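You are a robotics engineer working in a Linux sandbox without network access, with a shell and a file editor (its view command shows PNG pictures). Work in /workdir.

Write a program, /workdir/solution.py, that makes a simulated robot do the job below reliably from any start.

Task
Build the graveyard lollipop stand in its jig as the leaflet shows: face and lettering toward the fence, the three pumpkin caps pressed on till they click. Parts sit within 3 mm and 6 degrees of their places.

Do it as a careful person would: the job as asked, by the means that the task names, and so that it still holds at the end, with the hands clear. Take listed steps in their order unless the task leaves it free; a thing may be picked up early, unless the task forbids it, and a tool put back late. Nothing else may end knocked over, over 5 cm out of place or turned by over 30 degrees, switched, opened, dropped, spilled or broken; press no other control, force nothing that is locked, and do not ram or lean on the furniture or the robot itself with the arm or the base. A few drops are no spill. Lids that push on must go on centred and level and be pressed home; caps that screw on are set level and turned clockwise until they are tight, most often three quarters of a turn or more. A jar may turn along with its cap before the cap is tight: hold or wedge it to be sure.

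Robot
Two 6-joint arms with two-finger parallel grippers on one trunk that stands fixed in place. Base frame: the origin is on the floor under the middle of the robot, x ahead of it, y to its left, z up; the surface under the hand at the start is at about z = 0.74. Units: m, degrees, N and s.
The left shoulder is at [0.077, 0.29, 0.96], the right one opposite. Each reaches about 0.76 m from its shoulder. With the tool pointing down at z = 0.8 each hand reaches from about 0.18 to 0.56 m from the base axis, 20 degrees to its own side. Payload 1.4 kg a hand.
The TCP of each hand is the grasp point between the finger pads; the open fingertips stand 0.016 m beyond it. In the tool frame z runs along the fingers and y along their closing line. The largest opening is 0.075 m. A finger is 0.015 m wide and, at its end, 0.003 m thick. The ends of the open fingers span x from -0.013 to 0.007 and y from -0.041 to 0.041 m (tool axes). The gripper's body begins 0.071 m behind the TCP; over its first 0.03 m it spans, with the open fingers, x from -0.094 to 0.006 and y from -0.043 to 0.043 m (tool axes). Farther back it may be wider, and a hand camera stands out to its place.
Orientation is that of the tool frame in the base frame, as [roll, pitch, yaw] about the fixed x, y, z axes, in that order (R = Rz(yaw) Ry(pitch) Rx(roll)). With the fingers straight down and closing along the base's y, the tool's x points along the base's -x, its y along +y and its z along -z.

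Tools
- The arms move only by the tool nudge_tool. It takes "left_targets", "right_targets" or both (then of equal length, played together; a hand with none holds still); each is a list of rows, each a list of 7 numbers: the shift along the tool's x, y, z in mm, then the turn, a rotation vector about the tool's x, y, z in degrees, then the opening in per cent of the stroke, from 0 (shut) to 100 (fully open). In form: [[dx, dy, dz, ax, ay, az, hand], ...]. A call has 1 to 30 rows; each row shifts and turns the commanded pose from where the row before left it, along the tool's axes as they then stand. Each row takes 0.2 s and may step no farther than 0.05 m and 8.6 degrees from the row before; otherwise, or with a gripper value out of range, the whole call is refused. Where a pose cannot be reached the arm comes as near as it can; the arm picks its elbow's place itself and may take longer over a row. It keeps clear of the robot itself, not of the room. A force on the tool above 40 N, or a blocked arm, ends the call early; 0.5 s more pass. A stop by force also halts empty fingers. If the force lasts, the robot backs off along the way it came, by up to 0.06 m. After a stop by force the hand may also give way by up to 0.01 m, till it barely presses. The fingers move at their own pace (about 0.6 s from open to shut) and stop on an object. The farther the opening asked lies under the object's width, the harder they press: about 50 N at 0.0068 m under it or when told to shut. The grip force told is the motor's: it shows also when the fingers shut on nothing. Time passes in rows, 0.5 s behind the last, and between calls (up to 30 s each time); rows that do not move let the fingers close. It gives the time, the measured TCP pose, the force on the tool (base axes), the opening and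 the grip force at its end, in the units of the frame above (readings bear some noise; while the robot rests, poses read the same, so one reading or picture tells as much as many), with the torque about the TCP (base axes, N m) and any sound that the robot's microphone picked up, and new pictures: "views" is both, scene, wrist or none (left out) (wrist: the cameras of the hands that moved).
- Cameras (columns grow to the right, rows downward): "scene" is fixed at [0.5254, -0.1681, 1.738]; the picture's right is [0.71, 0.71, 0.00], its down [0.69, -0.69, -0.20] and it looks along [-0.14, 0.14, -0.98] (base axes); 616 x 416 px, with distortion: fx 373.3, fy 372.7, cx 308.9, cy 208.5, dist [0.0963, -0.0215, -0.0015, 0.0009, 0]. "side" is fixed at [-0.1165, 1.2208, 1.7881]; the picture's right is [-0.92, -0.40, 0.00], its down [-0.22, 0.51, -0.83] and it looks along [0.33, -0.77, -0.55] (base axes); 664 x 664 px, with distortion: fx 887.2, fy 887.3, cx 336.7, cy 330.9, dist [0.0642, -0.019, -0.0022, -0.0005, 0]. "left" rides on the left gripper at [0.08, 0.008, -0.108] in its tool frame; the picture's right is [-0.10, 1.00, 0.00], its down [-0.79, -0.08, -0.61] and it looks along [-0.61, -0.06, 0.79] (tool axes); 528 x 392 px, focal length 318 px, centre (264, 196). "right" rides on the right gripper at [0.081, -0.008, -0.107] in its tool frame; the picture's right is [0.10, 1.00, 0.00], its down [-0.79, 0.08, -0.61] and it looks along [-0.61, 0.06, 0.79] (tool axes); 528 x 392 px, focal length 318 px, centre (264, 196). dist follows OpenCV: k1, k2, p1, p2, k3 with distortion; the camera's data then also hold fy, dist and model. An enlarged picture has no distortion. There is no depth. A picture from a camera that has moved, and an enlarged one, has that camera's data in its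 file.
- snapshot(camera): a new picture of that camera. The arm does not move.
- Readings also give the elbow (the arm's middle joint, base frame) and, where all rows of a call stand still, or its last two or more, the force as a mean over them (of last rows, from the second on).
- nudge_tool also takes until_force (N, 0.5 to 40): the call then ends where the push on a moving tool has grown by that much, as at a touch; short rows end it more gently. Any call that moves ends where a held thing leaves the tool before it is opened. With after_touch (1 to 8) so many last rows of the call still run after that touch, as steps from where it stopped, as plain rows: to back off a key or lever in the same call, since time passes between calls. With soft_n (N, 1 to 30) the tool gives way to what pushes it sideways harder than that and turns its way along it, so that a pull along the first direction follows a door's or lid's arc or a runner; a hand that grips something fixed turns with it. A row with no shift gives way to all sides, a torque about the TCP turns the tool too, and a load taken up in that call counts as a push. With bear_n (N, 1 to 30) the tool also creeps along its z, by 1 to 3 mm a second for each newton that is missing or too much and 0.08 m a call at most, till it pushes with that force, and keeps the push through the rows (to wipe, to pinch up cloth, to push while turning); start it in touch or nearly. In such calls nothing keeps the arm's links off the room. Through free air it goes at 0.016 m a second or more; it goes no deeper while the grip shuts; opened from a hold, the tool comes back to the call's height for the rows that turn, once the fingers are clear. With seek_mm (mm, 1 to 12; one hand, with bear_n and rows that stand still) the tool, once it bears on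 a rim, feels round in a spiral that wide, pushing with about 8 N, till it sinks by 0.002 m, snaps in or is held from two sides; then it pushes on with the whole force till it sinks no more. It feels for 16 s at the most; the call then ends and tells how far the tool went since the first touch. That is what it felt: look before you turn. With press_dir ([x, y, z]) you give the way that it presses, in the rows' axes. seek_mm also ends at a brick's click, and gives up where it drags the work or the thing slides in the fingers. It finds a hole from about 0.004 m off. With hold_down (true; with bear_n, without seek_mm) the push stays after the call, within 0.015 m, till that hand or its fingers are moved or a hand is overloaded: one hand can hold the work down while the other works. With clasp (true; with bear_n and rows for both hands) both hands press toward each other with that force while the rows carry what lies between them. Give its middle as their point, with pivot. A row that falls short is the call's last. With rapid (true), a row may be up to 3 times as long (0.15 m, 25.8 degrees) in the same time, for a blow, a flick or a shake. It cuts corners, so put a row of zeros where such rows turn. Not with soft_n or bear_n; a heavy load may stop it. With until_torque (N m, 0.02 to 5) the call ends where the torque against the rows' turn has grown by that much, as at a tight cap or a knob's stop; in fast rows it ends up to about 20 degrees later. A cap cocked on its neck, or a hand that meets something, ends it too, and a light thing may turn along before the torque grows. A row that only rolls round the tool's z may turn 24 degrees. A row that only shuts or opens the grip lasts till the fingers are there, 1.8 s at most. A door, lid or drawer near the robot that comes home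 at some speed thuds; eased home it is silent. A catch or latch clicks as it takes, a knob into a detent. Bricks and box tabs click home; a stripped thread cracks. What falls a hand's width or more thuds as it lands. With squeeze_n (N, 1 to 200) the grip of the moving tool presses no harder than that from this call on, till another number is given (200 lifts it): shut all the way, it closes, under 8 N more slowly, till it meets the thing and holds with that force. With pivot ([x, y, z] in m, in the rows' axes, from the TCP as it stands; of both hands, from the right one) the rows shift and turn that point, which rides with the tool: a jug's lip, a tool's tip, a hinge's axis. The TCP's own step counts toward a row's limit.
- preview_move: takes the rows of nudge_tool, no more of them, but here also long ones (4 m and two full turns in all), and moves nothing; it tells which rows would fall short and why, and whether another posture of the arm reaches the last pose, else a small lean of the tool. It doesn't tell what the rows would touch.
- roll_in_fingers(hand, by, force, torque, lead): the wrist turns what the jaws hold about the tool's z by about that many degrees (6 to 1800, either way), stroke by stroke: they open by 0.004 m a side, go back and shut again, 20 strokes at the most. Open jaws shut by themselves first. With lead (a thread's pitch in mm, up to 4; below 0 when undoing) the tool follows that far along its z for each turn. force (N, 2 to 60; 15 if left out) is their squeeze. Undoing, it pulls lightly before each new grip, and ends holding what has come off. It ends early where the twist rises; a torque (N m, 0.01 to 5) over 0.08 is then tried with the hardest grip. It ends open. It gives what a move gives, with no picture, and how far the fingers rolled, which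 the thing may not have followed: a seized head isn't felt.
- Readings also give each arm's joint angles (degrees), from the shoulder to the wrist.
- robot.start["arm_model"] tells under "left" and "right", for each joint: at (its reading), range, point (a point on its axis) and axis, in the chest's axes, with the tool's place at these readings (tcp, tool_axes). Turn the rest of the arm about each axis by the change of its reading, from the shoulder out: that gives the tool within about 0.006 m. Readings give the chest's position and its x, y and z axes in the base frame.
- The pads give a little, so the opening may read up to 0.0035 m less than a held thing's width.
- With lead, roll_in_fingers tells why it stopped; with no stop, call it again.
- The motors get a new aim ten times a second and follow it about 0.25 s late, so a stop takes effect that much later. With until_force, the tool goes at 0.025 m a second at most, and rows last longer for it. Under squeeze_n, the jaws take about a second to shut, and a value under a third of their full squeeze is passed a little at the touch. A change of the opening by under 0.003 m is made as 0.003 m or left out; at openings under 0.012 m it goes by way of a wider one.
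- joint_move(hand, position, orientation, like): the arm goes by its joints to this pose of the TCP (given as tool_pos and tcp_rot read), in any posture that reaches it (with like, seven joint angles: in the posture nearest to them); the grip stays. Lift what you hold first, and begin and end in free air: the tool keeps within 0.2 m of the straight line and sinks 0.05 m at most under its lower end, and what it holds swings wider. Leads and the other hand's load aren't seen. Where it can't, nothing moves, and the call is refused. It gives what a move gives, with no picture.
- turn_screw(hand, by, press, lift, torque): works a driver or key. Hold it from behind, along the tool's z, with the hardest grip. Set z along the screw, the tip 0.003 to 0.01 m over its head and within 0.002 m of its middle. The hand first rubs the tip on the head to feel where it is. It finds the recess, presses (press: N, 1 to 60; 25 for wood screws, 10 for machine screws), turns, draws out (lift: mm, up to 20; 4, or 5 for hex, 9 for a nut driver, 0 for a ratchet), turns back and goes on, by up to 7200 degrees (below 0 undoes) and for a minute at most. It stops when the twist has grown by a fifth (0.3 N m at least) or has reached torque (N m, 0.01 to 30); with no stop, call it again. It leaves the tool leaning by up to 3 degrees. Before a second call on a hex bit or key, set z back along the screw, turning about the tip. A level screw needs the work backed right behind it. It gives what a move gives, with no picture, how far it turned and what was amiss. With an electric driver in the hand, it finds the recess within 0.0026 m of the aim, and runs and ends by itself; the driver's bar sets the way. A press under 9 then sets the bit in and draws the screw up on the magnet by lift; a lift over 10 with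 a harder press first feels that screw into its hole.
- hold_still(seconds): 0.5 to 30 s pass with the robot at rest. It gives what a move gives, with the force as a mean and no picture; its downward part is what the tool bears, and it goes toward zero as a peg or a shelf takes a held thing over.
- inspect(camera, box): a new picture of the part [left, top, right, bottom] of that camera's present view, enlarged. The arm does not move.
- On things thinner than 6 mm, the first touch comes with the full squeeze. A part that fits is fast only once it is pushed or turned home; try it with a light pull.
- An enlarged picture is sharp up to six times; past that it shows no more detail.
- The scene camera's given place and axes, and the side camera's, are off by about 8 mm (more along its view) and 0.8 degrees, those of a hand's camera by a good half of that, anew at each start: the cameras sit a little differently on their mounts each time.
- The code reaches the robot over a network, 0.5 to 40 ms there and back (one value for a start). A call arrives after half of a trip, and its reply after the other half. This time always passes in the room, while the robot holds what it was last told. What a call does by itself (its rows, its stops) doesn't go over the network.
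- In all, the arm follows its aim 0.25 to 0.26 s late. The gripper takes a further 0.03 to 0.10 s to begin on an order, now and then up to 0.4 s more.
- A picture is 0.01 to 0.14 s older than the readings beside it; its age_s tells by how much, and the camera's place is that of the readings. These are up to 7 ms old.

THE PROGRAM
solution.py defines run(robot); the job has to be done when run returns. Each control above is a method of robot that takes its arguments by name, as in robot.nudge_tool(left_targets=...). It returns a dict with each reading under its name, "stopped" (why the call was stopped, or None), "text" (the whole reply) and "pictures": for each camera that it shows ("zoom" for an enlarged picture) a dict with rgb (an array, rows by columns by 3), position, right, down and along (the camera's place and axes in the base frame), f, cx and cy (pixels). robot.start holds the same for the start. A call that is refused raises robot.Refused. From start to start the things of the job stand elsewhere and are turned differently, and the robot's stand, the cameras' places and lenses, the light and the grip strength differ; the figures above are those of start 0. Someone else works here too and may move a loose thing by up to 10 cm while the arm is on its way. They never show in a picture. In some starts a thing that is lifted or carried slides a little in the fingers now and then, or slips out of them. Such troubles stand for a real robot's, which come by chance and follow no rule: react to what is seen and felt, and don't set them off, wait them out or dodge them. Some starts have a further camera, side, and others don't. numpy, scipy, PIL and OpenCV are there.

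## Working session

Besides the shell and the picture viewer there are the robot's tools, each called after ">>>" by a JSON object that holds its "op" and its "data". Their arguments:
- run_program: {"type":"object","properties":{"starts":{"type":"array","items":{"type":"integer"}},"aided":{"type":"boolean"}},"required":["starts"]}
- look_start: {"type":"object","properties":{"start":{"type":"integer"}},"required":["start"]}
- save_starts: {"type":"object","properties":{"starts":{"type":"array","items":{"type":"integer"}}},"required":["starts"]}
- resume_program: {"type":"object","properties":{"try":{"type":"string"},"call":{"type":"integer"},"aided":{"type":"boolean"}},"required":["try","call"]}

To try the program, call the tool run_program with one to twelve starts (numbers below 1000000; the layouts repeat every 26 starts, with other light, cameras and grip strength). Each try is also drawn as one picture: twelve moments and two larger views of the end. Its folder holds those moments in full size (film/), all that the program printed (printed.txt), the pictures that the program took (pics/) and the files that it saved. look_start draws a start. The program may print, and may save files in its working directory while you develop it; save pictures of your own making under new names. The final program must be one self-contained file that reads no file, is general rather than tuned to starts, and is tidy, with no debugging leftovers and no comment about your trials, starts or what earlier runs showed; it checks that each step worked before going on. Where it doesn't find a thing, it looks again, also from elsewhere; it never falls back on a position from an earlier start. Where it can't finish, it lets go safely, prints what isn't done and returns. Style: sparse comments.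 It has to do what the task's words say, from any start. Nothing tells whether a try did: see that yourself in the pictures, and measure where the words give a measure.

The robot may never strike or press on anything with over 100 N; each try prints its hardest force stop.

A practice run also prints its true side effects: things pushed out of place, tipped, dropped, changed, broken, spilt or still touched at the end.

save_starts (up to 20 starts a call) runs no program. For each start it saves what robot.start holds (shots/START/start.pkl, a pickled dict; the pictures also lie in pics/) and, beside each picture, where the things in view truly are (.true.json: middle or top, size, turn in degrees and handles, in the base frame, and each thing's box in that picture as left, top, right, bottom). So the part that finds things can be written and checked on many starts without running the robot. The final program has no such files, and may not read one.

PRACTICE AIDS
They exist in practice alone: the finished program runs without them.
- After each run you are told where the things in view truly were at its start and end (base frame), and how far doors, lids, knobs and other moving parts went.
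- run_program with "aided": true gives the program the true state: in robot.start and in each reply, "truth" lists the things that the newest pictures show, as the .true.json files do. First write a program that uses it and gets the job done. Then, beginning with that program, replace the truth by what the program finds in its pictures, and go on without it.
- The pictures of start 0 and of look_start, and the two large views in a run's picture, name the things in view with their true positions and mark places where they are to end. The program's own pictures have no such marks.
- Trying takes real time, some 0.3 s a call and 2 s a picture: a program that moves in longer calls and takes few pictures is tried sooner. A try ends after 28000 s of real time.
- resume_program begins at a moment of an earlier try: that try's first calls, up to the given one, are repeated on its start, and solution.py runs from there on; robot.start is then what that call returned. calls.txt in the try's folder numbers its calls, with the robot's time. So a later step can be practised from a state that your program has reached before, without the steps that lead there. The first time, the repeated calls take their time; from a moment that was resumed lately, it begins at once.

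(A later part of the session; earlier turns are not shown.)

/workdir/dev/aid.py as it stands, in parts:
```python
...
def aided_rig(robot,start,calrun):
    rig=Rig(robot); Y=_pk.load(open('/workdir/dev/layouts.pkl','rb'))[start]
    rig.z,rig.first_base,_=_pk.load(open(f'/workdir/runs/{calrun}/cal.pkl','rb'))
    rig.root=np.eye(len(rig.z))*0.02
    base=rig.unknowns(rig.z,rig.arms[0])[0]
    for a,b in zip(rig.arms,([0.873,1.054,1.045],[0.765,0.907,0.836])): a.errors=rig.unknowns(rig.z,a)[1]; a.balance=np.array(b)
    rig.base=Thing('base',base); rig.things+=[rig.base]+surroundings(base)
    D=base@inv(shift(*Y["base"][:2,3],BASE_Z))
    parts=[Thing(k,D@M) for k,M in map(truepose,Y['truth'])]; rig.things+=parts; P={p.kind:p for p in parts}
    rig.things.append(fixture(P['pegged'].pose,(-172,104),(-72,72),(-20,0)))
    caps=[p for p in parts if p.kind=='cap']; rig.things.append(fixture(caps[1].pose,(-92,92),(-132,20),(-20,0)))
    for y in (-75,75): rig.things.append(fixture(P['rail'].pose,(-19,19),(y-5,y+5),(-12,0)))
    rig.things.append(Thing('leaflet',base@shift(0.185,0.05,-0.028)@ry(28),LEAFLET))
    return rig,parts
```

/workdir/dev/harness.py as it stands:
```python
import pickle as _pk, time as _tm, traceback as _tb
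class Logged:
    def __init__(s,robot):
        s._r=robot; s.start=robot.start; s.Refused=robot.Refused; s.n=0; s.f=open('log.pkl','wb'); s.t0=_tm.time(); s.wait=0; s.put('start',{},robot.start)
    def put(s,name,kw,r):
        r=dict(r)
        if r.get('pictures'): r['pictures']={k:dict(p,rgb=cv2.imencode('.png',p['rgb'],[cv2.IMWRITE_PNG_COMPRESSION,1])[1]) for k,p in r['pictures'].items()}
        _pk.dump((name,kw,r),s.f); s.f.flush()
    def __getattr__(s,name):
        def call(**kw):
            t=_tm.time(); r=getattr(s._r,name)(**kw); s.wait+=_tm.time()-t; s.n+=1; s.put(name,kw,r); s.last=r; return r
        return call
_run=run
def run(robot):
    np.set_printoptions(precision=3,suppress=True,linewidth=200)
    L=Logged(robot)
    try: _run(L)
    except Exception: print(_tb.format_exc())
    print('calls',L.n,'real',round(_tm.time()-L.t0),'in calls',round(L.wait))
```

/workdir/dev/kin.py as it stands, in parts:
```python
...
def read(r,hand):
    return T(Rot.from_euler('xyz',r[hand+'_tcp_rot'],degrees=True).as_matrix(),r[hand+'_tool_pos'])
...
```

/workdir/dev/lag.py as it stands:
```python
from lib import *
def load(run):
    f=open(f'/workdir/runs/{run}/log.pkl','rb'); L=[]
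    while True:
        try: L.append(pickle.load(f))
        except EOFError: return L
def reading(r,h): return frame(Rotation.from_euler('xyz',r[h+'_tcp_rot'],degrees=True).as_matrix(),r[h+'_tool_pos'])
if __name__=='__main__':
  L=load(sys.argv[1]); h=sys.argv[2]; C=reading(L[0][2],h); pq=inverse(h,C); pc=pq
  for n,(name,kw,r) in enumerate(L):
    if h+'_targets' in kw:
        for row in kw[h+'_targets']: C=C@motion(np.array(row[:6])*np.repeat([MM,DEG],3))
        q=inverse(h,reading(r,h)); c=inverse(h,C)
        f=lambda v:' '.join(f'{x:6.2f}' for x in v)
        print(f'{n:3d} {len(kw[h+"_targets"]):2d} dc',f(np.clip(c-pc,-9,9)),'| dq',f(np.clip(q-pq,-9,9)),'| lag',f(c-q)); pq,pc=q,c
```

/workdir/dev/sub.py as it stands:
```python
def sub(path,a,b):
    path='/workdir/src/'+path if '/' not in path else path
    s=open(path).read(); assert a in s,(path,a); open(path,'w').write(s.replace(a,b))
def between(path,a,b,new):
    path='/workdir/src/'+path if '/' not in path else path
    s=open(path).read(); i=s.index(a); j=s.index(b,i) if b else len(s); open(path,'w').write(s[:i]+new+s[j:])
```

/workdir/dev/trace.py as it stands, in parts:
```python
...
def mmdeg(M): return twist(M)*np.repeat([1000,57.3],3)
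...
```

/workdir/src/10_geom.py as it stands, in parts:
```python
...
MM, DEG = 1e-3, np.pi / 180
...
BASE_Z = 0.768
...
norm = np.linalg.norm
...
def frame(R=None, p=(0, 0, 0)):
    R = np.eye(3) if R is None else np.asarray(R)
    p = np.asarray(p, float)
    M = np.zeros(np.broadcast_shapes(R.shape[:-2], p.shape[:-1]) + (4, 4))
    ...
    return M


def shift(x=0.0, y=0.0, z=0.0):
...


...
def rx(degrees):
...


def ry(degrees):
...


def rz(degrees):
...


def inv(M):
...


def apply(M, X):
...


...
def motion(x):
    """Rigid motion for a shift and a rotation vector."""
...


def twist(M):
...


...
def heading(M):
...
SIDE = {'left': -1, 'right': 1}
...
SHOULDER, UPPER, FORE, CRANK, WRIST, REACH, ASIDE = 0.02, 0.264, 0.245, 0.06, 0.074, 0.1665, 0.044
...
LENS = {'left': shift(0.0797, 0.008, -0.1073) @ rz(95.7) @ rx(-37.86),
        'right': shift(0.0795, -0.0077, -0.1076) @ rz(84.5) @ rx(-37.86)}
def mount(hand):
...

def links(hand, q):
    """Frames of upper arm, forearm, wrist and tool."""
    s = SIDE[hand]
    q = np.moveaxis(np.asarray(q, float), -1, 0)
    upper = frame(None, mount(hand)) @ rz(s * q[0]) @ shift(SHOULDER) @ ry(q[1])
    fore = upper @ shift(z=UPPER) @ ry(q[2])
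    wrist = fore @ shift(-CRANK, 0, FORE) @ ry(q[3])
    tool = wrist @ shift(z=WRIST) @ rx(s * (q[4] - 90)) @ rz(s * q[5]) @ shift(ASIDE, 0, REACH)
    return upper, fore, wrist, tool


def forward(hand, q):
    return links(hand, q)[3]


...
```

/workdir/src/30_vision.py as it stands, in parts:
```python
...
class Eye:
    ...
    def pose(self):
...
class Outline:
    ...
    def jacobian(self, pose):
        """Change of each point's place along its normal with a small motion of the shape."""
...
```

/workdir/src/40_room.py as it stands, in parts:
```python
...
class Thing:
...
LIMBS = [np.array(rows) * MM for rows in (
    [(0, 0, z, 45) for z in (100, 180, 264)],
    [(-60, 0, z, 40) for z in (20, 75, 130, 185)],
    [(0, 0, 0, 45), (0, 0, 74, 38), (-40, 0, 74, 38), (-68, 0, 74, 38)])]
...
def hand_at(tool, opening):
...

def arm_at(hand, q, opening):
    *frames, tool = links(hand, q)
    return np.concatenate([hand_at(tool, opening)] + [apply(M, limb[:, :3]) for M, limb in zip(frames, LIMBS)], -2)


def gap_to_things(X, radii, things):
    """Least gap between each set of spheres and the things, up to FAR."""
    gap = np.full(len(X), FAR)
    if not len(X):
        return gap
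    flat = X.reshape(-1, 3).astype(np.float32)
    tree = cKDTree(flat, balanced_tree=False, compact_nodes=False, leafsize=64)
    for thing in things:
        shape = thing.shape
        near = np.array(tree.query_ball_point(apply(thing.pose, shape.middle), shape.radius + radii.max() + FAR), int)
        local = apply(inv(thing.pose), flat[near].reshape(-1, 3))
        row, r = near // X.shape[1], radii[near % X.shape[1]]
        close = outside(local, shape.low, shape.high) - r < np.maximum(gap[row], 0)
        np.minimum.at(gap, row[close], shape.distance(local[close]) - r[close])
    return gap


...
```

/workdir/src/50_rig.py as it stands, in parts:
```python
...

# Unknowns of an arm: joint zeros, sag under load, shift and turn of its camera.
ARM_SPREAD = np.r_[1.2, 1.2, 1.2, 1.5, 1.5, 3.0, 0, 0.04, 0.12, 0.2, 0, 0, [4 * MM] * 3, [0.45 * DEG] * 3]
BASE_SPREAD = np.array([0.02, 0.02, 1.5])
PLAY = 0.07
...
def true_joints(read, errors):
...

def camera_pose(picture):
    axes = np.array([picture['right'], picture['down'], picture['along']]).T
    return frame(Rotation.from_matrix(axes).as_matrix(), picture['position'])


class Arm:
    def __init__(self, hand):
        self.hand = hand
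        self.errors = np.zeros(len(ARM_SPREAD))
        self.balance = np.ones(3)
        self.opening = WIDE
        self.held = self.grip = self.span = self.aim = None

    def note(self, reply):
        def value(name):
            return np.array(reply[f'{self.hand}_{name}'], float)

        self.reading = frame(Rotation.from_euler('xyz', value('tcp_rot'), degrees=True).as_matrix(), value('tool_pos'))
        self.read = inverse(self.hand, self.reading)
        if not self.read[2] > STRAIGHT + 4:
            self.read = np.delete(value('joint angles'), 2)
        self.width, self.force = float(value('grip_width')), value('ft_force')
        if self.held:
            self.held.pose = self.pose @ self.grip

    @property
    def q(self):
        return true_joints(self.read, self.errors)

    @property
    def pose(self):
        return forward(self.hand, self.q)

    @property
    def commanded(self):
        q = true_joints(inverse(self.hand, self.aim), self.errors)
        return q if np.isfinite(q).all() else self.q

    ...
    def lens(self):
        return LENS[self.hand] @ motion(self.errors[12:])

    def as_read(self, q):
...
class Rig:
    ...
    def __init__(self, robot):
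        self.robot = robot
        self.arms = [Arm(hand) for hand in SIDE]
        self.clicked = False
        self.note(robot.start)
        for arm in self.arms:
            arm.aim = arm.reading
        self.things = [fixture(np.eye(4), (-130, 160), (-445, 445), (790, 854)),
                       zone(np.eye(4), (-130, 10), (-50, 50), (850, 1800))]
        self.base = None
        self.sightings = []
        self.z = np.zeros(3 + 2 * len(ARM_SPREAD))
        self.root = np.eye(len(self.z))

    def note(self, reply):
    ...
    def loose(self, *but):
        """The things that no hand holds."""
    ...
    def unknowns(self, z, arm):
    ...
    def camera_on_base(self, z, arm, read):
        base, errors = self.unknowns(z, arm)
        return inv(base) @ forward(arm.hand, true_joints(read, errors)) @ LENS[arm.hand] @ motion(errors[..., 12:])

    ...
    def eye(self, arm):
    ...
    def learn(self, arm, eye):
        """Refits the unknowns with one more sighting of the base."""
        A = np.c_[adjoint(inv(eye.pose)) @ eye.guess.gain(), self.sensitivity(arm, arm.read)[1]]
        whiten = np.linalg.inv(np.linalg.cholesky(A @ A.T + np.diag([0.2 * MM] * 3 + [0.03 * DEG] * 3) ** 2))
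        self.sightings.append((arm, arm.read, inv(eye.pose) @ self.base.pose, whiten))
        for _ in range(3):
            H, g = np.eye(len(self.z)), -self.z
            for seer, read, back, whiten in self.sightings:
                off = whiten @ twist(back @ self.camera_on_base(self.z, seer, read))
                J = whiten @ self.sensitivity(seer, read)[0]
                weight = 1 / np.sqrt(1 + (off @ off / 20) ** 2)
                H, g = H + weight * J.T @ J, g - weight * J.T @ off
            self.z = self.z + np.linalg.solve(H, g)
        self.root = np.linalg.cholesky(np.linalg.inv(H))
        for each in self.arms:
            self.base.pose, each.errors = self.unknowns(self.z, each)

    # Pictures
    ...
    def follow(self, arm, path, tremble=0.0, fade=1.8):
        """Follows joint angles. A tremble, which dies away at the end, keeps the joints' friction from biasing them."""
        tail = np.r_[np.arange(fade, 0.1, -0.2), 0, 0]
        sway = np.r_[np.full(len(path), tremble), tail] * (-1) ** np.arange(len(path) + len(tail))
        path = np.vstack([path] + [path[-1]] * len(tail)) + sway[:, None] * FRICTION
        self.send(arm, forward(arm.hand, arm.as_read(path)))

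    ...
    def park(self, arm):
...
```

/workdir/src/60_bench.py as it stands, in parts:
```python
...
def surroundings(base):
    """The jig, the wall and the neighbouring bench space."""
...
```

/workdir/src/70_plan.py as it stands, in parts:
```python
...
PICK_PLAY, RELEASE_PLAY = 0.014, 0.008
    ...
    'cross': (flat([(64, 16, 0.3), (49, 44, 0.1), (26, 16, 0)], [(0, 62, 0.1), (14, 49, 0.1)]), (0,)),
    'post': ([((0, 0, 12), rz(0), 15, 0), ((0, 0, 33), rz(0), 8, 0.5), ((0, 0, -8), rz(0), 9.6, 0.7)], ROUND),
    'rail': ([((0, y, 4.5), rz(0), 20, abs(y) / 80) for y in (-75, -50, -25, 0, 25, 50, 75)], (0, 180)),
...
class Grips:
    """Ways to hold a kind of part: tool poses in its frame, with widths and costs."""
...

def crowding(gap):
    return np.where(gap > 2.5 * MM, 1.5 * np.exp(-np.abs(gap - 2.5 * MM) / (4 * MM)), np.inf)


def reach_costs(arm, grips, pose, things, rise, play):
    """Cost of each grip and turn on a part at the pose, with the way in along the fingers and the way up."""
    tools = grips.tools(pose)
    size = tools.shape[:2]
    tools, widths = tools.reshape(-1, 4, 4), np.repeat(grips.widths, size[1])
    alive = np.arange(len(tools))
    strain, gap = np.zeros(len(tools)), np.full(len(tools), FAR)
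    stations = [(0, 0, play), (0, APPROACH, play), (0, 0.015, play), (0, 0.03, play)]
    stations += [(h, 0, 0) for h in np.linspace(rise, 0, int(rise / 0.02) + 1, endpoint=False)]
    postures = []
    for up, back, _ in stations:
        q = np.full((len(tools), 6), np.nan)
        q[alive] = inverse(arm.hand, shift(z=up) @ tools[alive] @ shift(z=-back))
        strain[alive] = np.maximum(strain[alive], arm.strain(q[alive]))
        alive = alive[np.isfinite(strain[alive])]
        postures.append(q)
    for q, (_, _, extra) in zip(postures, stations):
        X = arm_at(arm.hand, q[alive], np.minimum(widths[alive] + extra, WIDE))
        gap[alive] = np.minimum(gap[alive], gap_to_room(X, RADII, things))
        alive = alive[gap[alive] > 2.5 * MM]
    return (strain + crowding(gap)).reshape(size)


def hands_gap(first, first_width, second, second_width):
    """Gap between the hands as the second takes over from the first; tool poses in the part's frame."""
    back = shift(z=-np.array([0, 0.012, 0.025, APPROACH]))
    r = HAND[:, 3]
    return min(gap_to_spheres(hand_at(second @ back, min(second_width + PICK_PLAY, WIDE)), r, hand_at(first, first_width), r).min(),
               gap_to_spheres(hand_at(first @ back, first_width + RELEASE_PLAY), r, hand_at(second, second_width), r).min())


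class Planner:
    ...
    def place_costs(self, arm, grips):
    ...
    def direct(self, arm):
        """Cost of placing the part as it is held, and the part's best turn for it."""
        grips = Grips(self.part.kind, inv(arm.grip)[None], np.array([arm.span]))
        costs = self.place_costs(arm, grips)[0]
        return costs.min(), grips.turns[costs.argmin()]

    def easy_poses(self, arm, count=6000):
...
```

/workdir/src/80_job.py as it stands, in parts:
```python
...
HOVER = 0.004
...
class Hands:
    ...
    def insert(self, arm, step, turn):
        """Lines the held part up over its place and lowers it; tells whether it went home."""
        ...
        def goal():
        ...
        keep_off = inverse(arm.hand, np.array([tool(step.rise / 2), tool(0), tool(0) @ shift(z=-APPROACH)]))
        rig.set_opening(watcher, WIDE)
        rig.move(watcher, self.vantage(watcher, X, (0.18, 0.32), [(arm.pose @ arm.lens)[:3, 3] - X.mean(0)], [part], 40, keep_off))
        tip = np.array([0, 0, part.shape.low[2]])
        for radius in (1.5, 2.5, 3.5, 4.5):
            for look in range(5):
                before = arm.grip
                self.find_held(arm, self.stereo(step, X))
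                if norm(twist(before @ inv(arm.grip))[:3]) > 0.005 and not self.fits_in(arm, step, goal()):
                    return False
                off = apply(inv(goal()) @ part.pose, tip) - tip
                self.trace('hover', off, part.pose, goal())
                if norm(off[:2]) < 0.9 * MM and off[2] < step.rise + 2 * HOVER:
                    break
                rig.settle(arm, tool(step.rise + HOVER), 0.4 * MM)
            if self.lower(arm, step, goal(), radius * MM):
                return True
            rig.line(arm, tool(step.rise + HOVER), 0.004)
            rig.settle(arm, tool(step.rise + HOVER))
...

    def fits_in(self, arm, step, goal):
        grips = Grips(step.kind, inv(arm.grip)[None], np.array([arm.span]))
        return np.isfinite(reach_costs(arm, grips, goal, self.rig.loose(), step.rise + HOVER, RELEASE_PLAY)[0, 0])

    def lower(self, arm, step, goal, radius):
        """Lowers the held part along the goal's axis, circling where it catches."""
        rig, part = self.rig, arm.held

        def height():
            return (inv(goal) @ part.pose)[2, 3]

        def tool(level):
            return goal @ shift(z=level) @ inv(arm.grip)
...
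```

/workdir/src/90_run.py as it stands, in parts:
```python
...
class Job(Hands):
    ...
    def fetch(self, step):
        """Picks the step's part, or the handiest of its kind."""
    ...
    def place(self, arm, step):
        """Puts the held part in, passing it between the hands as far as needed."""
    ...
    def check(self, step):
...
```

>>> {"op": "run_program", "data": {"starts": [0]}}

```text
start 0: the program ran to its end; ended at 68 s after 29 calls; force stops 0; side effects: gy post2 is still touched; picture: runs/018_start0/film.png
truly, at the start (base frame, m): pegged tree half middle [0.513, -0.289, 0.816], turned -101.0 degrees; forked tree half middle [0.579, -0.302, 0.817], turned -101.0 degrees; round gravestone middle [0.368, -0.301, 0.782], turned -101.0 degrees; cross gravestone middle [0.436, -0.315, 0.788], turned -101.0 degrees; pointed gravestone middle [0.383, -0.223, 0.786], turned -101.0 degrees; plywood ghost middle [0.452, -0.236, 0.796], turned -101.0 degrees; fence post middle [0.65, 0.058, 0.768], turned 169.0 degrees; fence post middle [0.199, 0.049, 0.768], turned -145.0 degrees; fence post middle [0.6, 0.112, 0.768], turned 70.0 degrees; fence rail middle [0.33, -0.042, 0.756], turned -118.0 degrees; yellow ball lollipop middle [0.2, 0.219, 0.748], turned -161.0 degrees; purple ball lollipop middle [0.625, -0.036, 0.748], turned 20.0 degrees; red ball lollipop middle [0.361, 0.11, 0.748], turned -96.0 degrees; pumpkin cap middle [0.404, 0.293, 0.771], turned -95.0 degrees; pumpkin cap middle [0.468, 0.288, 0.771], turned -95.0 degrees; pumpkin cap middle [0.533, 0.282, 0.771], turned -95.0 degrees
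truly, at the end (base frame, m): pegged tree half middle [0.513, -0.289, 0.816], turned -101.0 degrees; forked tree half middle [0.579, -0.302, 0.817], turned -101.0 degrees; round gravestone middle [0.368, -0.301, 0.782], turned -101.0 degrees; cross gravestone middle [0.436, -0.315, 0.788], turned -101.0 degrees; pointed gravestone middle [0.383, -0.223, 0.786], turned -101.0 degrees; plywood ghost middle [0.452, -0.236, 0.796], turned -101.0 degrees; fence post middle [0.65, 0.058, 0.768], turned 169.0 degrees; fence post middle [0.45, -0.136, 0.814], turned -30.0 degrees; fence post middle [0.6, 0.112, 0.768], turned 70.0 degrees; fence rail middle [0.33, -0.042, 0.756], turned -118.0 degrees; yellow ball lollipop middle [0.2, 0.219, 0.748], turned -161.0 degrees; purple ball lollipop middle [0.625, -0.036, 0.748], turned 20.0 degrees; red ball lollipop middle [0.361, 0.11, 0.748], turned -96.0 degrees; pumpkin cap middle [0.404, 0.293, 0.771], turned -95.0 degrees; pumpkin cap middle [0.468, 0.288, 0.771], turned -95.0 degrees; pumpkin cap middle [0.533, 0.282, 0.771], turned -95.0 degrees
STEP 9 post
  [2] pick right post w15 tilt 0 at [ 0.  0. 12.]
      fit 1 post sup 0.93 n 372 z [-1.1  0.6  0.6  0.   0.  -0.1] sd 1.65
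      fit 2 post sup 0.93 n 373 z [-0.1  0.1  0.1  0.   0.  -0. ] sd 1.42
  [19] insert right tilt 0 at [-0. -0. 12.]
      fit 5 post sup 0.83 n 417 z [-3.4 -0.7 -2.1  0.3  0.3 -0.1] sd 0.17
TROUBLE no way to place the post
calls 29 real 43 in calls 38
```

View /workdir/runs/018_start0/fit_005_post.jpg

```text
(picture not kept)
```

```bash
cd /workdir/dev && cat > t10.py <<'E'
from lag import *
exec(open('aid.py').read())
L=load('018_start0')
class R: start=L[0][2]
rig,parts=aided_rig(R,0,'012_start0'); arm=rig.arms[1]
Y=pickle.load(open('layouts.pkl','rb'))[0]
print('base est',rig.base.pose[:3,3],heading(rig.base.pose),'true',Y['base'][:3,3],heading(Y['base']))
u=np.r_[[1]*12,[1000]*3,[57.3]*3]
for a in rig.arms: print(a.hand,(a.errors*u).round(2))
for n,(name,kw,r) in enumerate(L):
    if 'right_tool_pos' in r:
        rig.note(r); print(n,name,'q',arm.read.round(0),'read',arm.reading[:3,3]*1000,'est',(arm.pose[:3,3]*1000).round(1),round(arm.width*1000,1)) if n>2 and (name=='hold_still' or 11<n<19) else 0
E
python3 t10.py; cat ../runs/012_start0/printed.txt | cut -c1-220
```

```text
base est [ 0.501 -0.027  0.766] 0.6195261216222319 true [ 0.501 -0.034  0.766] 0.0536702540462152
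left [-0.3   0.33  0.21  0.98  1.52 -3.43  0.    0.   -0.    0.11  0.    0.   -3.23 -4.57  1.21  0.09 -0.01  0.2 ]
right [ 0.29 -0.26  1.27 -1.05 -0.43  3.36  0.    0.   -0.08  0.11  0.    0.    0.26  5.07 -3.26 -0.23 -0.    0.08]
5 hold_still q [ 58.  30. 102.  49.  64. -94.] read [231.5  34.8 828.2] est [227.   33.5 826.4] 75.0
10 hold_still q [63. 34. 97. 49. 90. 70.] read [194.7  52.3 818.3] est [191.8  55.5 816.5] 75.0
13 nudge_tool q [63. 34. 97. 49. 90. 70.] read [194.6  53.1 819.1] est [191.7  56.3 817.3] 29.5
14 nudge_tool q [63. 37. 99. 44. 90. 70.] read [194.3  53.2 793.6] est [191.3  56.1 791.9] 29.5
15 nudge_tool q [ 63.  40. 100.  41.  90.  70.] read [193.   54.2 774.9] est [189.9  56.9 773.3] 29.5
16 nudge_tool q [ 63.  40. 100.  40.  90.  70.] read [193.5  54.1 773.7] est [190.4  56.8 772.1] 29.5
17 nudge_tool q [ 63.  40. 100.  40.  90.  70.] read [193.3  53.9 773.8] est [190.2  56.6 772.2] 13.7
18 hold_still q [ 63.  40. 100.  40.  90.  70.] read [193.3  53.9 773.8] est [190.2  56.6 772.2] 13.7
24 hold_still q [ 29.  43.  83.  54.  91. -80.] read [ 454.7 -136.1  816.9] est [ 450.6 -133.9  814.6] 13.7
27 hold_still q [ 29.  43.  83.  54.  91. -80.] read [ 454.7 -136.1  816.9] est [ 450.6 -133.9  814.6] 13.7
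[ 0.501 -0.027  0.766] 0.6195261216222319
left [-0.3   0.33  0.21  0.98  1.52 -3.43  0.    0.   -0.    0.11  0.    0.   -3.23 -4.57  1.21  0.09 -0.01  0.2 ] [0.873 1.054 1.045]
   sd [0.08 0.27 0.52 0.11 0.05 0.44 0.   0.02 0.1  0.14 0.   0.   0.99 0.49 0.48 0.05 0.27 0.34]
right [ 0.29 -0.26  1.27 -1.05 -0.43  3.36  0.    0.   -0.08  0.11  0.    0.    0.26  5.07 -3.26 -0.23 -0.    0.08] [0.765 0.907 0.836]
   sd [0.08 0.24 0.49 0.1  0.06 0.45 0.   0.02 0.09 0.14 0.   0.   0.96 0.48 0.56 0.06 0.27 0.34]
[2.0, 2.4, 1.8, 2.0, 1.8, 3.0, 2.8, 1.9, 3.1, 2.1, 2.0, 2.2, 2.1, 2.6, 2.9, 2.0, 1.6, 1.7, 2.9, 2.1, 3.1, 2.4, 1.4, 3.2, 2.1, 2.2, 1.9, 2.2]
calls 96 real 91 in calls 82
```

```bash
cd /workdir/dev && cat > t11.py <<'E'
from lib import *
z,fb,S=pickle.load(open('../runs/012_start0/cal.pkl','rb'))
def chain(hand,q,e):
    s=SIDE[hand]
    upper=frame(None,mount(hand)+e[0:3]*MM)@rx(e[3])@ry(e[4])@rz(s*q[0])@shift(SHOULDER)@ry(q[1])
    fore=upper@shift(z=UPPER+e[5]*MM)@ry(q[2]); wrist=fore@shift(-CRANK,0,FORE+e[6]*MM)@ry(q[3])
    return wrist@shift(z=WRIST+e[7]*MM)@rx(s*(q[4]-90))@rz(s*q[5])@shift(ASIDE,0,REACH)
def fit(tag,bs,es,scale=0,bz=0.768,gs=0):
    def res(x):
        b=x[:4]*bs; base=shift(0.501+b[0]*MM,-0.034+b[1]*MM,bz+b[3]*MM)@rz(b[2]); r=[x]
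        for h,read,back,w in S:
            o=5+(h=='right')*28; e=x[o:o+18]*ARM_SPREAD; q=true_joints(read,e)
            tool=forward(h,read); J=jacobian(h,read); lever=(tool@shift(-0.03,0,-0.1))[:3,3]-tool[:3,3]; F=np.array([0,0,-7.0]); tau=np.r_[F,np.cross(lever,F)]@J
            q=q+np.r_[0,0,0,0,x[o+26:o+28]*gs*tau[4:]]
            B=back.copy(); B[:3,3]*=1+x[4]*scale
            r.append(w@twist(B@inv(base)@chain(h,q,x[o+18:o+26]*es)@LENS[h]@motion(e[12:])))
        return np.concatenate(r)
    r=least_squares(res,np.zeros(61)); x=r.x; u=np.r_[[1]*12,[1000]*3,[57.3]*3]
    print(tag,'chi2 data',round((r.fun[61:]**2).sum(),1),'prior',round((x**2).sum(),1),'base',(x[:4]*bs).round(2),'scale',round(x[4]*scale,4))
    for o in (5,33): print('    ',np.delete((x[o:o+18]*ARM_SPREAD*u).round(2),[6,10,11]),(x[o+18:o+26]*es).round(1),(x[o+26:o+28]*gs).round(2))
Z=np.zeros(8); free=np.array([20,20,1.5,0])
fit('z766',free,Z,bz=.766); fit('z768',free,Z); fit('zfree',np.array([20,20,1.5,3]),Z); fit('truth',np.array([.5,.5,.05,.5]),Z)
fit('truth+mount',np.array([.5,.5,.05,.5]),np.array([3,3,3,.3,.3,0,0,0])); fit('truth+links',np.array([.5,.5,.05,.5]),np.array([0,0,0,0,0,2,2,2]))
fit('truth+scale',np.array([.5,.5,.05,.5]),Z,0.01); fit('free+all',free,np.array([3,3,3,.3,.3,2,2,2]),0.01,gs=.5)
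E
python3 t11.py
```

```text
z766 chi2 data 149.3 prior 12.4 base [-0.37  6.51  0.62 -0.  ] scale -0.0
     [-0.3   0.33  0.21  0.98  1.52 -3.43  0.   -0.    0.12 -3.23 -4.56  1.21  0.09 -0.01  0.2 ] [ 0.  0.  0. -0.  0. -0.  0. -0.] [0. 0.]
     [ 0.29 -0.26  1.32 -1.05 -0.43  3.36  0.   -0.09  0.11  0.28  5.06 -3.23 -0.23  0.    0.08] [0. 0. 0. 0. 0. 0. 0. 0.] [0. 0.]
z768 chi2 data 151.3 prior 13.6 base [-0.97  6.65  0.63  0.  ] scale -0.0
     [-0.28  0.01  0.21  1.19  1.53 -3.39  0.01 -0.01  0.13 -3.25 -4.23  0.84  0.1  -0.    0.2 ] [ 0.  0. -0.  0.  0.  0.  0. -0.] [-0.  0.]
     [ 0.34 -0.57  1.31 -0.81 -0.42  3.38  0.02 -0.11  0.16  0.28  5.4  -3.67 -0.23 -0.01  0.08] [0. 0. 0. 0. 0. 0. 0. 0.] [0. 0.]
zfree chi2 data 149.3 prior 12.9 base [-0.35  6.5   0.62 -2.09] scale -0.0
     [-0.31  0.34  0.21  0.97  1.52 -3.43  0.   -0.    0.12 -3.23 -4.58  1.23  0.09 -0.01  0.2 ] [ 0.  0. -0. -0.  0. -0.  0. -0.] [-0. -0.]
     [ 0.29 -0.25  1.32 -1.06 -0.43  3.35  0.   -0.09  0.11  0.28  5.04 -3.21 -0.23  0.    0.08] [0. 0. 0. 0. 0. 0. 0. 0.] [0. 0.]
truth chi2 data 193.1 prior 33.3 base [-0.64  1.84  0.04 -0.63] scale -0.0
     [ 0.09  0.85 -0.17  1.2   1.53 -3.61 -0.02 -0.07  0.17 -3.28 -3.75  1.58  0.14  0.01  0.22] [-0.  0. -0.  0.  0.  0. -0.  0.] [ 0. -0.]
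     [-0.11 -0.95  1.75 -0.97 -0.41  3.51  0.03 -0.08  0.    0.19  5.31 -4.06 -0.26  0.02  0.1 ] [0. 0. 0. 0. 0. 0. 0. 0.] [0. 0.]
truth+mount chi2 data 65.8 prior 26.3 base [-0.06  0.12  0.   -0.05] scale 0.0
     [ 0.17 -0.34  0.04  1.2   1.13 -3.45  0.03  0.04  0.22 -3.02 -4.59  0.94  0.06 -0.04  0.16] [ 4.2 -3.  -0.4  0.4 -0.3 -0.  -0.  -0. ] [-0. -0.]
     [-0.41 -0.24  1.02 -1.14 -1.03  3.5   0.02 -0.    0.08  0.16  5.01 -3.38 -0.25  0.03  0.12] [-2.2 -1.4  2.1 -0.5 -0.6  0.   0.   0. ] [0. 0.]
truth+links chi2 data 149.6 prior 20.4 base [ 0.17  0.24  0.02 -0.21] scale -0.0
     [ 0.17 -0.05 -0.06  1.48  1.51 -3.54  0.02 -0.02  0.12 -3.16 -5.52  3.07  0.11 -0.    0.2 ] [ 0.   0.  -0.   0.  -0.   1.7  2.9 -0.5] [-0.  0.]
     [-0.33 -0.53  1.64 -1.02 -0.44  3.34 -0.   -0.09  0.04  0.15  5.75 -4.46 -0.25  0.01  0.1 ] [-0.   0.  -0.  -0.   0.   0.4 -1.8  1.3] [0. 0.]
truth+scale chi2 data 193.2 prior 33.2 base [-0.65  1.84  0.04 -0.62] scale -0.0005
     [ 0.09  0.86 -0.18  1.21  1.53 -3.61 -0.02 -0.07  0.17 -3.27 -3.77  1.73  0.14  0.01  0.22] [ 0. -0. -0.  0.  0. -0. -0. -0.] [0. 0.]
     [-0.11 -0.94  1.75 -0.97 -0.41  3.51  0.03 -0.08  0.    0.19  5.3  -3.91 -0.26  0.02  0.1 ] [0. 0. 0. 0. 0. 0. 0. 0.] [0. 0.]
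free+all chi2 data 59.6 prior 24.2 base [-0.74  8.39  0.69  0.  ] scale 0.0007
     [-0.49 -0.37  0.08  1.19  1.15 -3.42  0.03  0.05  0.22 -2.99 -4.46  0.26  0.06 -0.05  0.16] [ 0.9 -0.8 -1.3  0.4 -0.3 -0.6 -0.7 -0.7] [0.23 0.41]
     [ 0.31 -0.04  0.92 -0.96 -1.01  3.53  0.   -0.02  0.03  0.16  4.47 -2.68 -0.23  0.03  0.12] [-0.9  0.6  1.4 -0.4 -0.6  1.5  0.1  0. ] [0.15 0.35]
```

```bash
cd /workdir && python3 - <<'E'
import sys,re; sys.path.insert(0,'dev')
from sub import *
sub('10_geom.py','''def links(hand, q):
    """Frames''','''def links(hand, q, stand=np.eye(4)):
    """Frames''')
sub('10_geom.py',"upper = frame(None, mount(hand)) @","upper = stand @ frame(None, mount(hand)) @")
sub('10_geom.py','''def forward(hand, q):
    return links(hand, q)[3]''','''def forward(hand, q, stand=np.eye(4)):
    return links(hand, q, stand)[3]''')
between('40_room.py','def arm_at','def gap_to_things','''def arm_at(arm, q, opening):
    *frames, tool = links(arm.hand, q, arm.stand)
    return np.concatenate([hand_at(tool, opening)] + [apply(M, limb[:, :3]) for M, limb in zip(frames, LIMBS)], -2)


''')
for f in ('50_rig.py','55_calibrate.py','70_plan.py','80_job.py'):
    s=open('src/'+f).read()
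    keep=['self.read = inverse(self.hand, self.reading)','inverse(self.hand, self.aim)','forward(arm.hand, arm.as_read(path))','forward(arm.hand, true_joints(read, errors))']
    for i,k in enumerate(keep): s=s.replace(k,f'@@{i}@@')
    s=re.sub(r'\b(forward|inverse)\((\w+)\.hand, ',r'\2.\1(',s)
    s=re.sub(r'arm_at\((\w+)\.hand, ',r'arm_at(\1, ',s)
    for i,k in enumerate(keep): s=s.replace(f'@@{i}@@',k)
    open('src/'+f,'w').write(s)
between('50_rig.py','# Unknowns of an arm','BASE_SPREAD','''# Unknowns of an arm: joint zeros, sag under load, shift and turn of its camera and of its mount.
ARM_SPREAD = np.r_[1.2, 1.2, 1.2, 1.5, 1.5, 3.0, 0, 0.04, 0.12, 0.2, 0, 0,
                   [4 * MM] * 3, [0.45 * DEG] * 3, [2.5 * MM] * 3, 0.5 * DEG, 0.5 * DEG, 0]
''')
sub('50_rig.py','''def camera_pose(picture):''','''def true_stand(hand, errors):
    at = frame(None, mount(hand))
    return at @ motion(errors[..., 18:]) @ inv(at)


def camera_pose(picture):''')
sub('50_rig.py','''        self.errors = np.zeros(len(ARM_SPREAD))
''','''        self.errors, self.stand = np.zeros(len(ARM_SPREAD)), np.eye(4)
''')
sub('50_rig.py','''    @property
    def q(self):''','''    def forward(self, q):
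        return forward(self.hand, q, self.stand)

    def inverse(self, pose):
        return inverse(self.hand, inv(self.stand) @ pose)

    @property
    def q(self):''')
sub('50_rig.py',"motion(self.errors[12:])","motion(self.errors[12:18])")
sub('50_rig.py',"        return inv(base) @ forward(arm.hand, true_joints(read, errors)) @ LENS[arm.hand] @ motion(errors[..., 12:])",
"""        tool = forward(arm.hand, true_joints(read, errors), true_stand(arm.hand, errors))
        return inv(base) @ tool @ LENS[arm.hand] @ motion(errors[..., 12:18])""")
sub('50_rig.py','''        for _ in range(3):
            H, g''','''        self.adjust()

    def adjust(self):
        for _ in range(3):
            H, g''')
sub('50_rig.py','''        for each in self.arms:
            self.base.pose, each.errors = self.unknowns(self.z, each)
''','''        for arm in self.arms:
            self.base.pose, arm.errors = self.unknowns(self.z, arm)
            arm.stand = true_stand(arm.hand, arm.errors)
''')
between('/workdir/dev/aid.py',"    rig.z,rig.first_base,_=","    D=base",'''    _,fb,S=_pk.load(open(f'/workdir/runs/{calrun}/cal.pkl','rb')); rig.first_base=shift(z=BASE_Z-fb[2,3])@fb; rig.base=Thing('base',rig.first_base)
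    rig.sightings=[(rig.arms[h=='right'],r,b,w) for h,r,b,w in S]; rig.adjust(); rig.adjust(); base=rig.base.pose
    for a,b in zip(rig.arms,([0.873,1.054,1.045],[0.765,0.907,0.836])): a.balance=np.array(b)
    rig.things+=[rig.base]+surroundings(base)
''')
sub('80_job.py',"and not self.fits_in(arm, step, goal())","and not self.fits_in(arm, step, goal())")
E
cd dev; python3 t10.py | grep -E "^(base|left|right|5 |18|27)"
```

```text
base est [ 0.5   -0.027  0.768] 0.5981283847449863 true [ 0.501 -0.034  0.766] 0.0536702540462152Traceback (most recent call last):
  File "/workdir/dev/t10.py", line 9, in <module>
    for a in rig.arms: print(a.hand,(a.errors*u).round(2))
                                     ~~~~~~~~^~
ValueError: operands could not be broadcast together with shapes (24,) (18,) 
```

```bash
cd /workdir && python3 - <<'E'
import sys,re; sys.path.insert(0,'dev')
from sub import *
between('70_plan.py','def crowding','def reach_costs','''def crowding(gap, least):
    return np.where(gap > least, 2.0 * np.exp(-np.abs(gap - least) / (4 * MM)), np.inf)


''')
sub('70_plan.py',"def reach_costs(arm, grips, pose, things, rise, play):","def reach_costs(arm, grips, pose, things, rise, play, least=2.5 * MM):")
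sub('70_plan.py',"alive = alive[gap[alive] > 2.5 * MM]","alive = alive[gap[alive] > least]")
sub('70_plan.py',"crowding(gap))","crowding(gap, least))")
sub('70_plan.py','''        grips = Grips(self.part.kind, inv(arm.grip)[None], np.array([arm.span]))
        costs = self.place_costs(arm, grips)[0]
        return costs.min(), grips.turns[costs.argmin()]
''','''        costs = held_costs(arm, self.target, self.things, self.rise)
        return costs.min(), self.grips.turns[costs.argmin()]
''')
sub('70_plan.py','''def hands_gap(''','''def held_costs(arm, pose, things, rise):
    """Cost, by turn, of putting the held part at the pose."""
    grips = Grips(arm.held.kind, inv(arm.grip)[None], np.array([arm.span]))
    return reach_costs(arm, grips, pose, things, rise, RELEASE_PLAY, 0.0)[0]


def hands_gap(''')
sub('70_plan.py',"[((0, 0, 12), rz(0), 15, 0), ","[((0, 0, 12), rz(0), 15, 0), ((0, 0, 17), rz(0), 15, 0.1), ")
between('80_job.py','    def fits_in','    def lower','')
sub('80_job.py',"""                if norm(twist(before @ inv(arm.grip))[:3]) > 0.005 and not self.fits_in(arm, step, goal()):
                    return False
""","""                slid = norm(twist(before @ inv(arm.grip))[:3]) > 0.002
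                if slid and np.isinf(held_costs(arm, goal(), rig.loose(), step.rise + HOVER)[0]):
                    return False
""")
E
cat > dev/e9.py <<'E'
def run(robot):
    rig,parts=aided_rig(robot,0,'012_start0'); job=Job(rig)
    for a in rig.arms: rig.park(a)
    for k in [9,10,11,12,13,0,1,2,5]:
        step=job.steps[k]; print('STEP',k,step.kind)
        try:
            arm=job.fetch(step); job.place(arm,step); print('  RESULT',np.array(job.check(step))*(1000,1),mmdeg(inv(rig.base.pose@step.at)@step.part.pose))
        except Trouble as t:
            print('TROUBLE',t)
            if any(a.held for a in rig.arms): return
E
./build.sh dev/aid.py dev/trace.py dev/e9.py dev/harness.py
```

```text
1831 solution.py
```

>>> {"op": "run_program", "data": {"starts": [0]}}

```text
start 0: the program ran to its end; ended at 973 s after 457 calls; force stops 0; side effects: gy cap2 is still touched; picture: runs/019_start0/film.png
truly, at the start (base frame, m): pegged tree half middle [0.513, -0.289, 0.816], turned -101.0 degrees; forked tree half middle [0.579, -0.302, 0.817], turned -101.0 degrees; round gravestone middle [0.368, -0.301, 0.782], turned -101.0 degrees; cross gravestone middle [0.436, -0.315, 0.788], turned -101.0 degrees; pointed gravestone middle [0.383, -0.223, 0.786], turned -101.0 degrees; plywood ghost middle [0.452, -0.236, 0.796], turned -101.0 degrees; fence post middle [0.65, 0.058, 0.768], turned 169.0 degrees; fence post middle [0.199, 0.049, 0.768], turned -145.0 degrees; fence post middle [0.6, 0.112, 0.768], turned 70.0 degrees; fence rail middle [0.33, -0.042, 0.756], turned -118.0 degrees; yellow ball lollipop middle [0.2, 0.219, 0.748], turned -161.0 degrees; purple ball lollipop middle [0.625, -0.036, 0.748], turned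 20.0 degrees; red ball lollipop middle [0.361, 0.11, 0.748], turned -96.0 degrees; pumpkin cap middle [0.404, 0.293, 0.771], turned -95.0 degrees; pumpkin cap middle [0.468, 0.288, 0.771], turned -95.0 degrees; pumpkin cap middle [0.533, 0.282, 0.771], turned -95.0 degrees
truly, at the end (base frame, m): pegged tree half middle [0.513, -0.289, 0.816], turned -101.0 degrees; forked tree half middle [0.579, -0.302, 0.817], turned -101.0 degrees; round gravestone middle [0.368, -0.301, 0.782], turned -101.0 degrees; cross gravestone middle [0.436, -0.315, 0.788], turned -101.0 degrees; pointed gravestone middle [0.383, -0.223, 0.786], turned -101.0 degrees; plywood ghost middle [0.452, -0.236, 0.796], turned -101.0 degrees; fence post middle [0.45, 0.07, 0.781], turned 166.0 degrees; fence post middle [0.449, -0.14, 0.795], turned -40.0 degrees; fence post middle [0.449, -0.035, 0.781], turned 10.0 degrees; fence rail middle [0.45, -0.035, 0.806], turned -90.0 degrees; yellow ball lollipop middle [0.2, 0.219, 0.748], turned -161.0 degrees; purple ball lollipop middle [0.625, -0.036, 0.748], turned 20.0 degrees; red ball lollipop middle [0.361, 0.11, 0.748], turned -96.0 degrees; pumpkin cap middle [0.404, 0.293, 0.771], turned -95.0 degrees; pumpkin cap middle [0.449, -0.14, 0.825], turned 83.0 degrees; pumpkin cap middle [0.533, 0.282, 0.771], turned -95.0 degrees
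10.8 -0.2  0.2 -0.4] F [ 0.8 -1.  -0.7] w 23.0 
    lower 1.8 [ 0.3  0.8  2.5  0.   0.  -0.2] F [ 1.1 -0.8  1.8] w 23.0 
    lower -2.0 [0.8 0.7 2.1 0.3 0.  0.1] F [-0.2  1.   1.9] w 23.0 
    circle 2.1 [ 0.9  0.6  2.  -0.2  0.  -0.2] F [-1.1  1.   0.7] w 23.0 
    push 10 [ 448.8 -130.1  811.6] F [ 0.  -1.   9.4] w 23.0 
    push 18 [ 446.9 -128.7  808.5] F [-0.5 -0.3 17.8] w 23.0 
    push 25 [ 444.5 -127.3  805. ] F [-0.9 -0.7 23.1] w 23.0 
    push 31 [ 442.7 -125.3  797.6] F [-0.5  0.4 28.2] w 23.0 
      fit 125 base sup 0.60 n 348 z [0.3 0.3 0.  0.3 0.1 0.9] sd 0.74
      fit 126 post sup 0.39 n 279 z [ 1.4 -1.   0.3  1.1  1.8 -0. ] sd 0.60
      fit 127 cap sup 0.54 n 578 z [ 0.2 -0.6  0.1 -0.1 -0.1  0.1] sd 0.31
      fit 128 cap sup 0.55 n 576 z [ 0.1 -0.7  0.  -0.1 -0.   0.1] sd 0.32
      fit 129 cap sup 0.53 n 576 z [ 0.  -0.7  0.  -0.  -0.  -0.1] sd 0.32
    hover [ 0.7  0.  14.6] [ 0.7  0.  14.6  0.2  0.4 -0.2] F [-0.6  0.1 -0.6] w 23.0 
    lower 5.6 [ 0.2  0.3  3.9 -0.1  0.   0.1] F [ 1.  -2.1 -1.3] w 23.0 
    lower -2.0 [ 0.9 -0.3  2.2  0.1  0.   0.1] F [-1.1  1.  -0.1] w 23.0 
    circle 2.2 [ 1.7  0.4  2.1  0.1 -0.1 -0. ] F [ 0.7 -0.5  0.9] w 23.0 
    lower -2.0 [ 0.8  0.1  2.2  0.2 -0.1  0.1] F [-2.2  2.  -0.1] w 23.0 
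    circle 2.2 [ 1.   0.1  1.9 -0.1 -0.   0.1] F [-1.5  0.6  1.8] w 23.0 
    push 10 [ 448.3 -130.1  811.5] F [ 0.   0.3 10. ] w 23.0 
    push 18 [ 445.4 -128.8  808.9] F [ 1.4 -0.2 15.9] w 23.0 
    push 25 [ 443.  -127.2  804.9] F [ 0.2  0.2 22.3] w 23.0 
    push 31 [ 440.2 -125.5  797.4] F [-0.4  1.  26.2] w 23.0 
      fit 131 base sup 0.58 n 375 z [0.4 0.3 0.1 0.3 0.  0.9] sd 0.73
      fit 132 post sup 0.38 n 309 z [ 1.2 -0.4 -0.   1.5  2.3 -0.1] sd 0.57
      fit 133 cap sup 0.51 n 602 z [ 0.6 -1.4  0.6  0.2  0.4  0.1] sd 0.36
      fit 134 cap sup 0.51 n 600 z [ 0.2 -1.4  0.2  0.1  0.2  0.1] sd 0.36
      fit 135 cap sup 0.49 n 565 z [ 0.1 -1.5  0.1  0.1  0.1  0.2] sd 0.40
    hover [-0.  -0.3 13.4] [-0.  -0.3 13.4 -1.1  0.5 -0.4] F [-0.7  0.4 -0.3] w 23.0 
    lower 4.4 [ 3.  -0.7  1.4 -0.2 -0.6 -0. ] F [ 0.7  0.3 -0.3] w 23.0 
    lower -2.0 [ 2.6 -0.3  1.   0.  -0.8  0.1] F [ 1.1 -1.2  3. ] w 23.0 
    push 10 [ 449.2 -129.6  811.5] F [ 1.6 -0.2 10.1] w 23.0 
    push 18 [ 447.3 -128.   808.4] F [-1.3  1.3 16.5] w 23.0 
    push 25 [ 445.6 -126.6  804.3] F [-0.6  0.  23.2] w 23.0 
    push 31 [ 443.8 -125.3  796.6] F [-0.2 -0.3 26.7] w 23.0 
TROUBLE the cap does not go in
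calls 457 real 929 in calls 860
```

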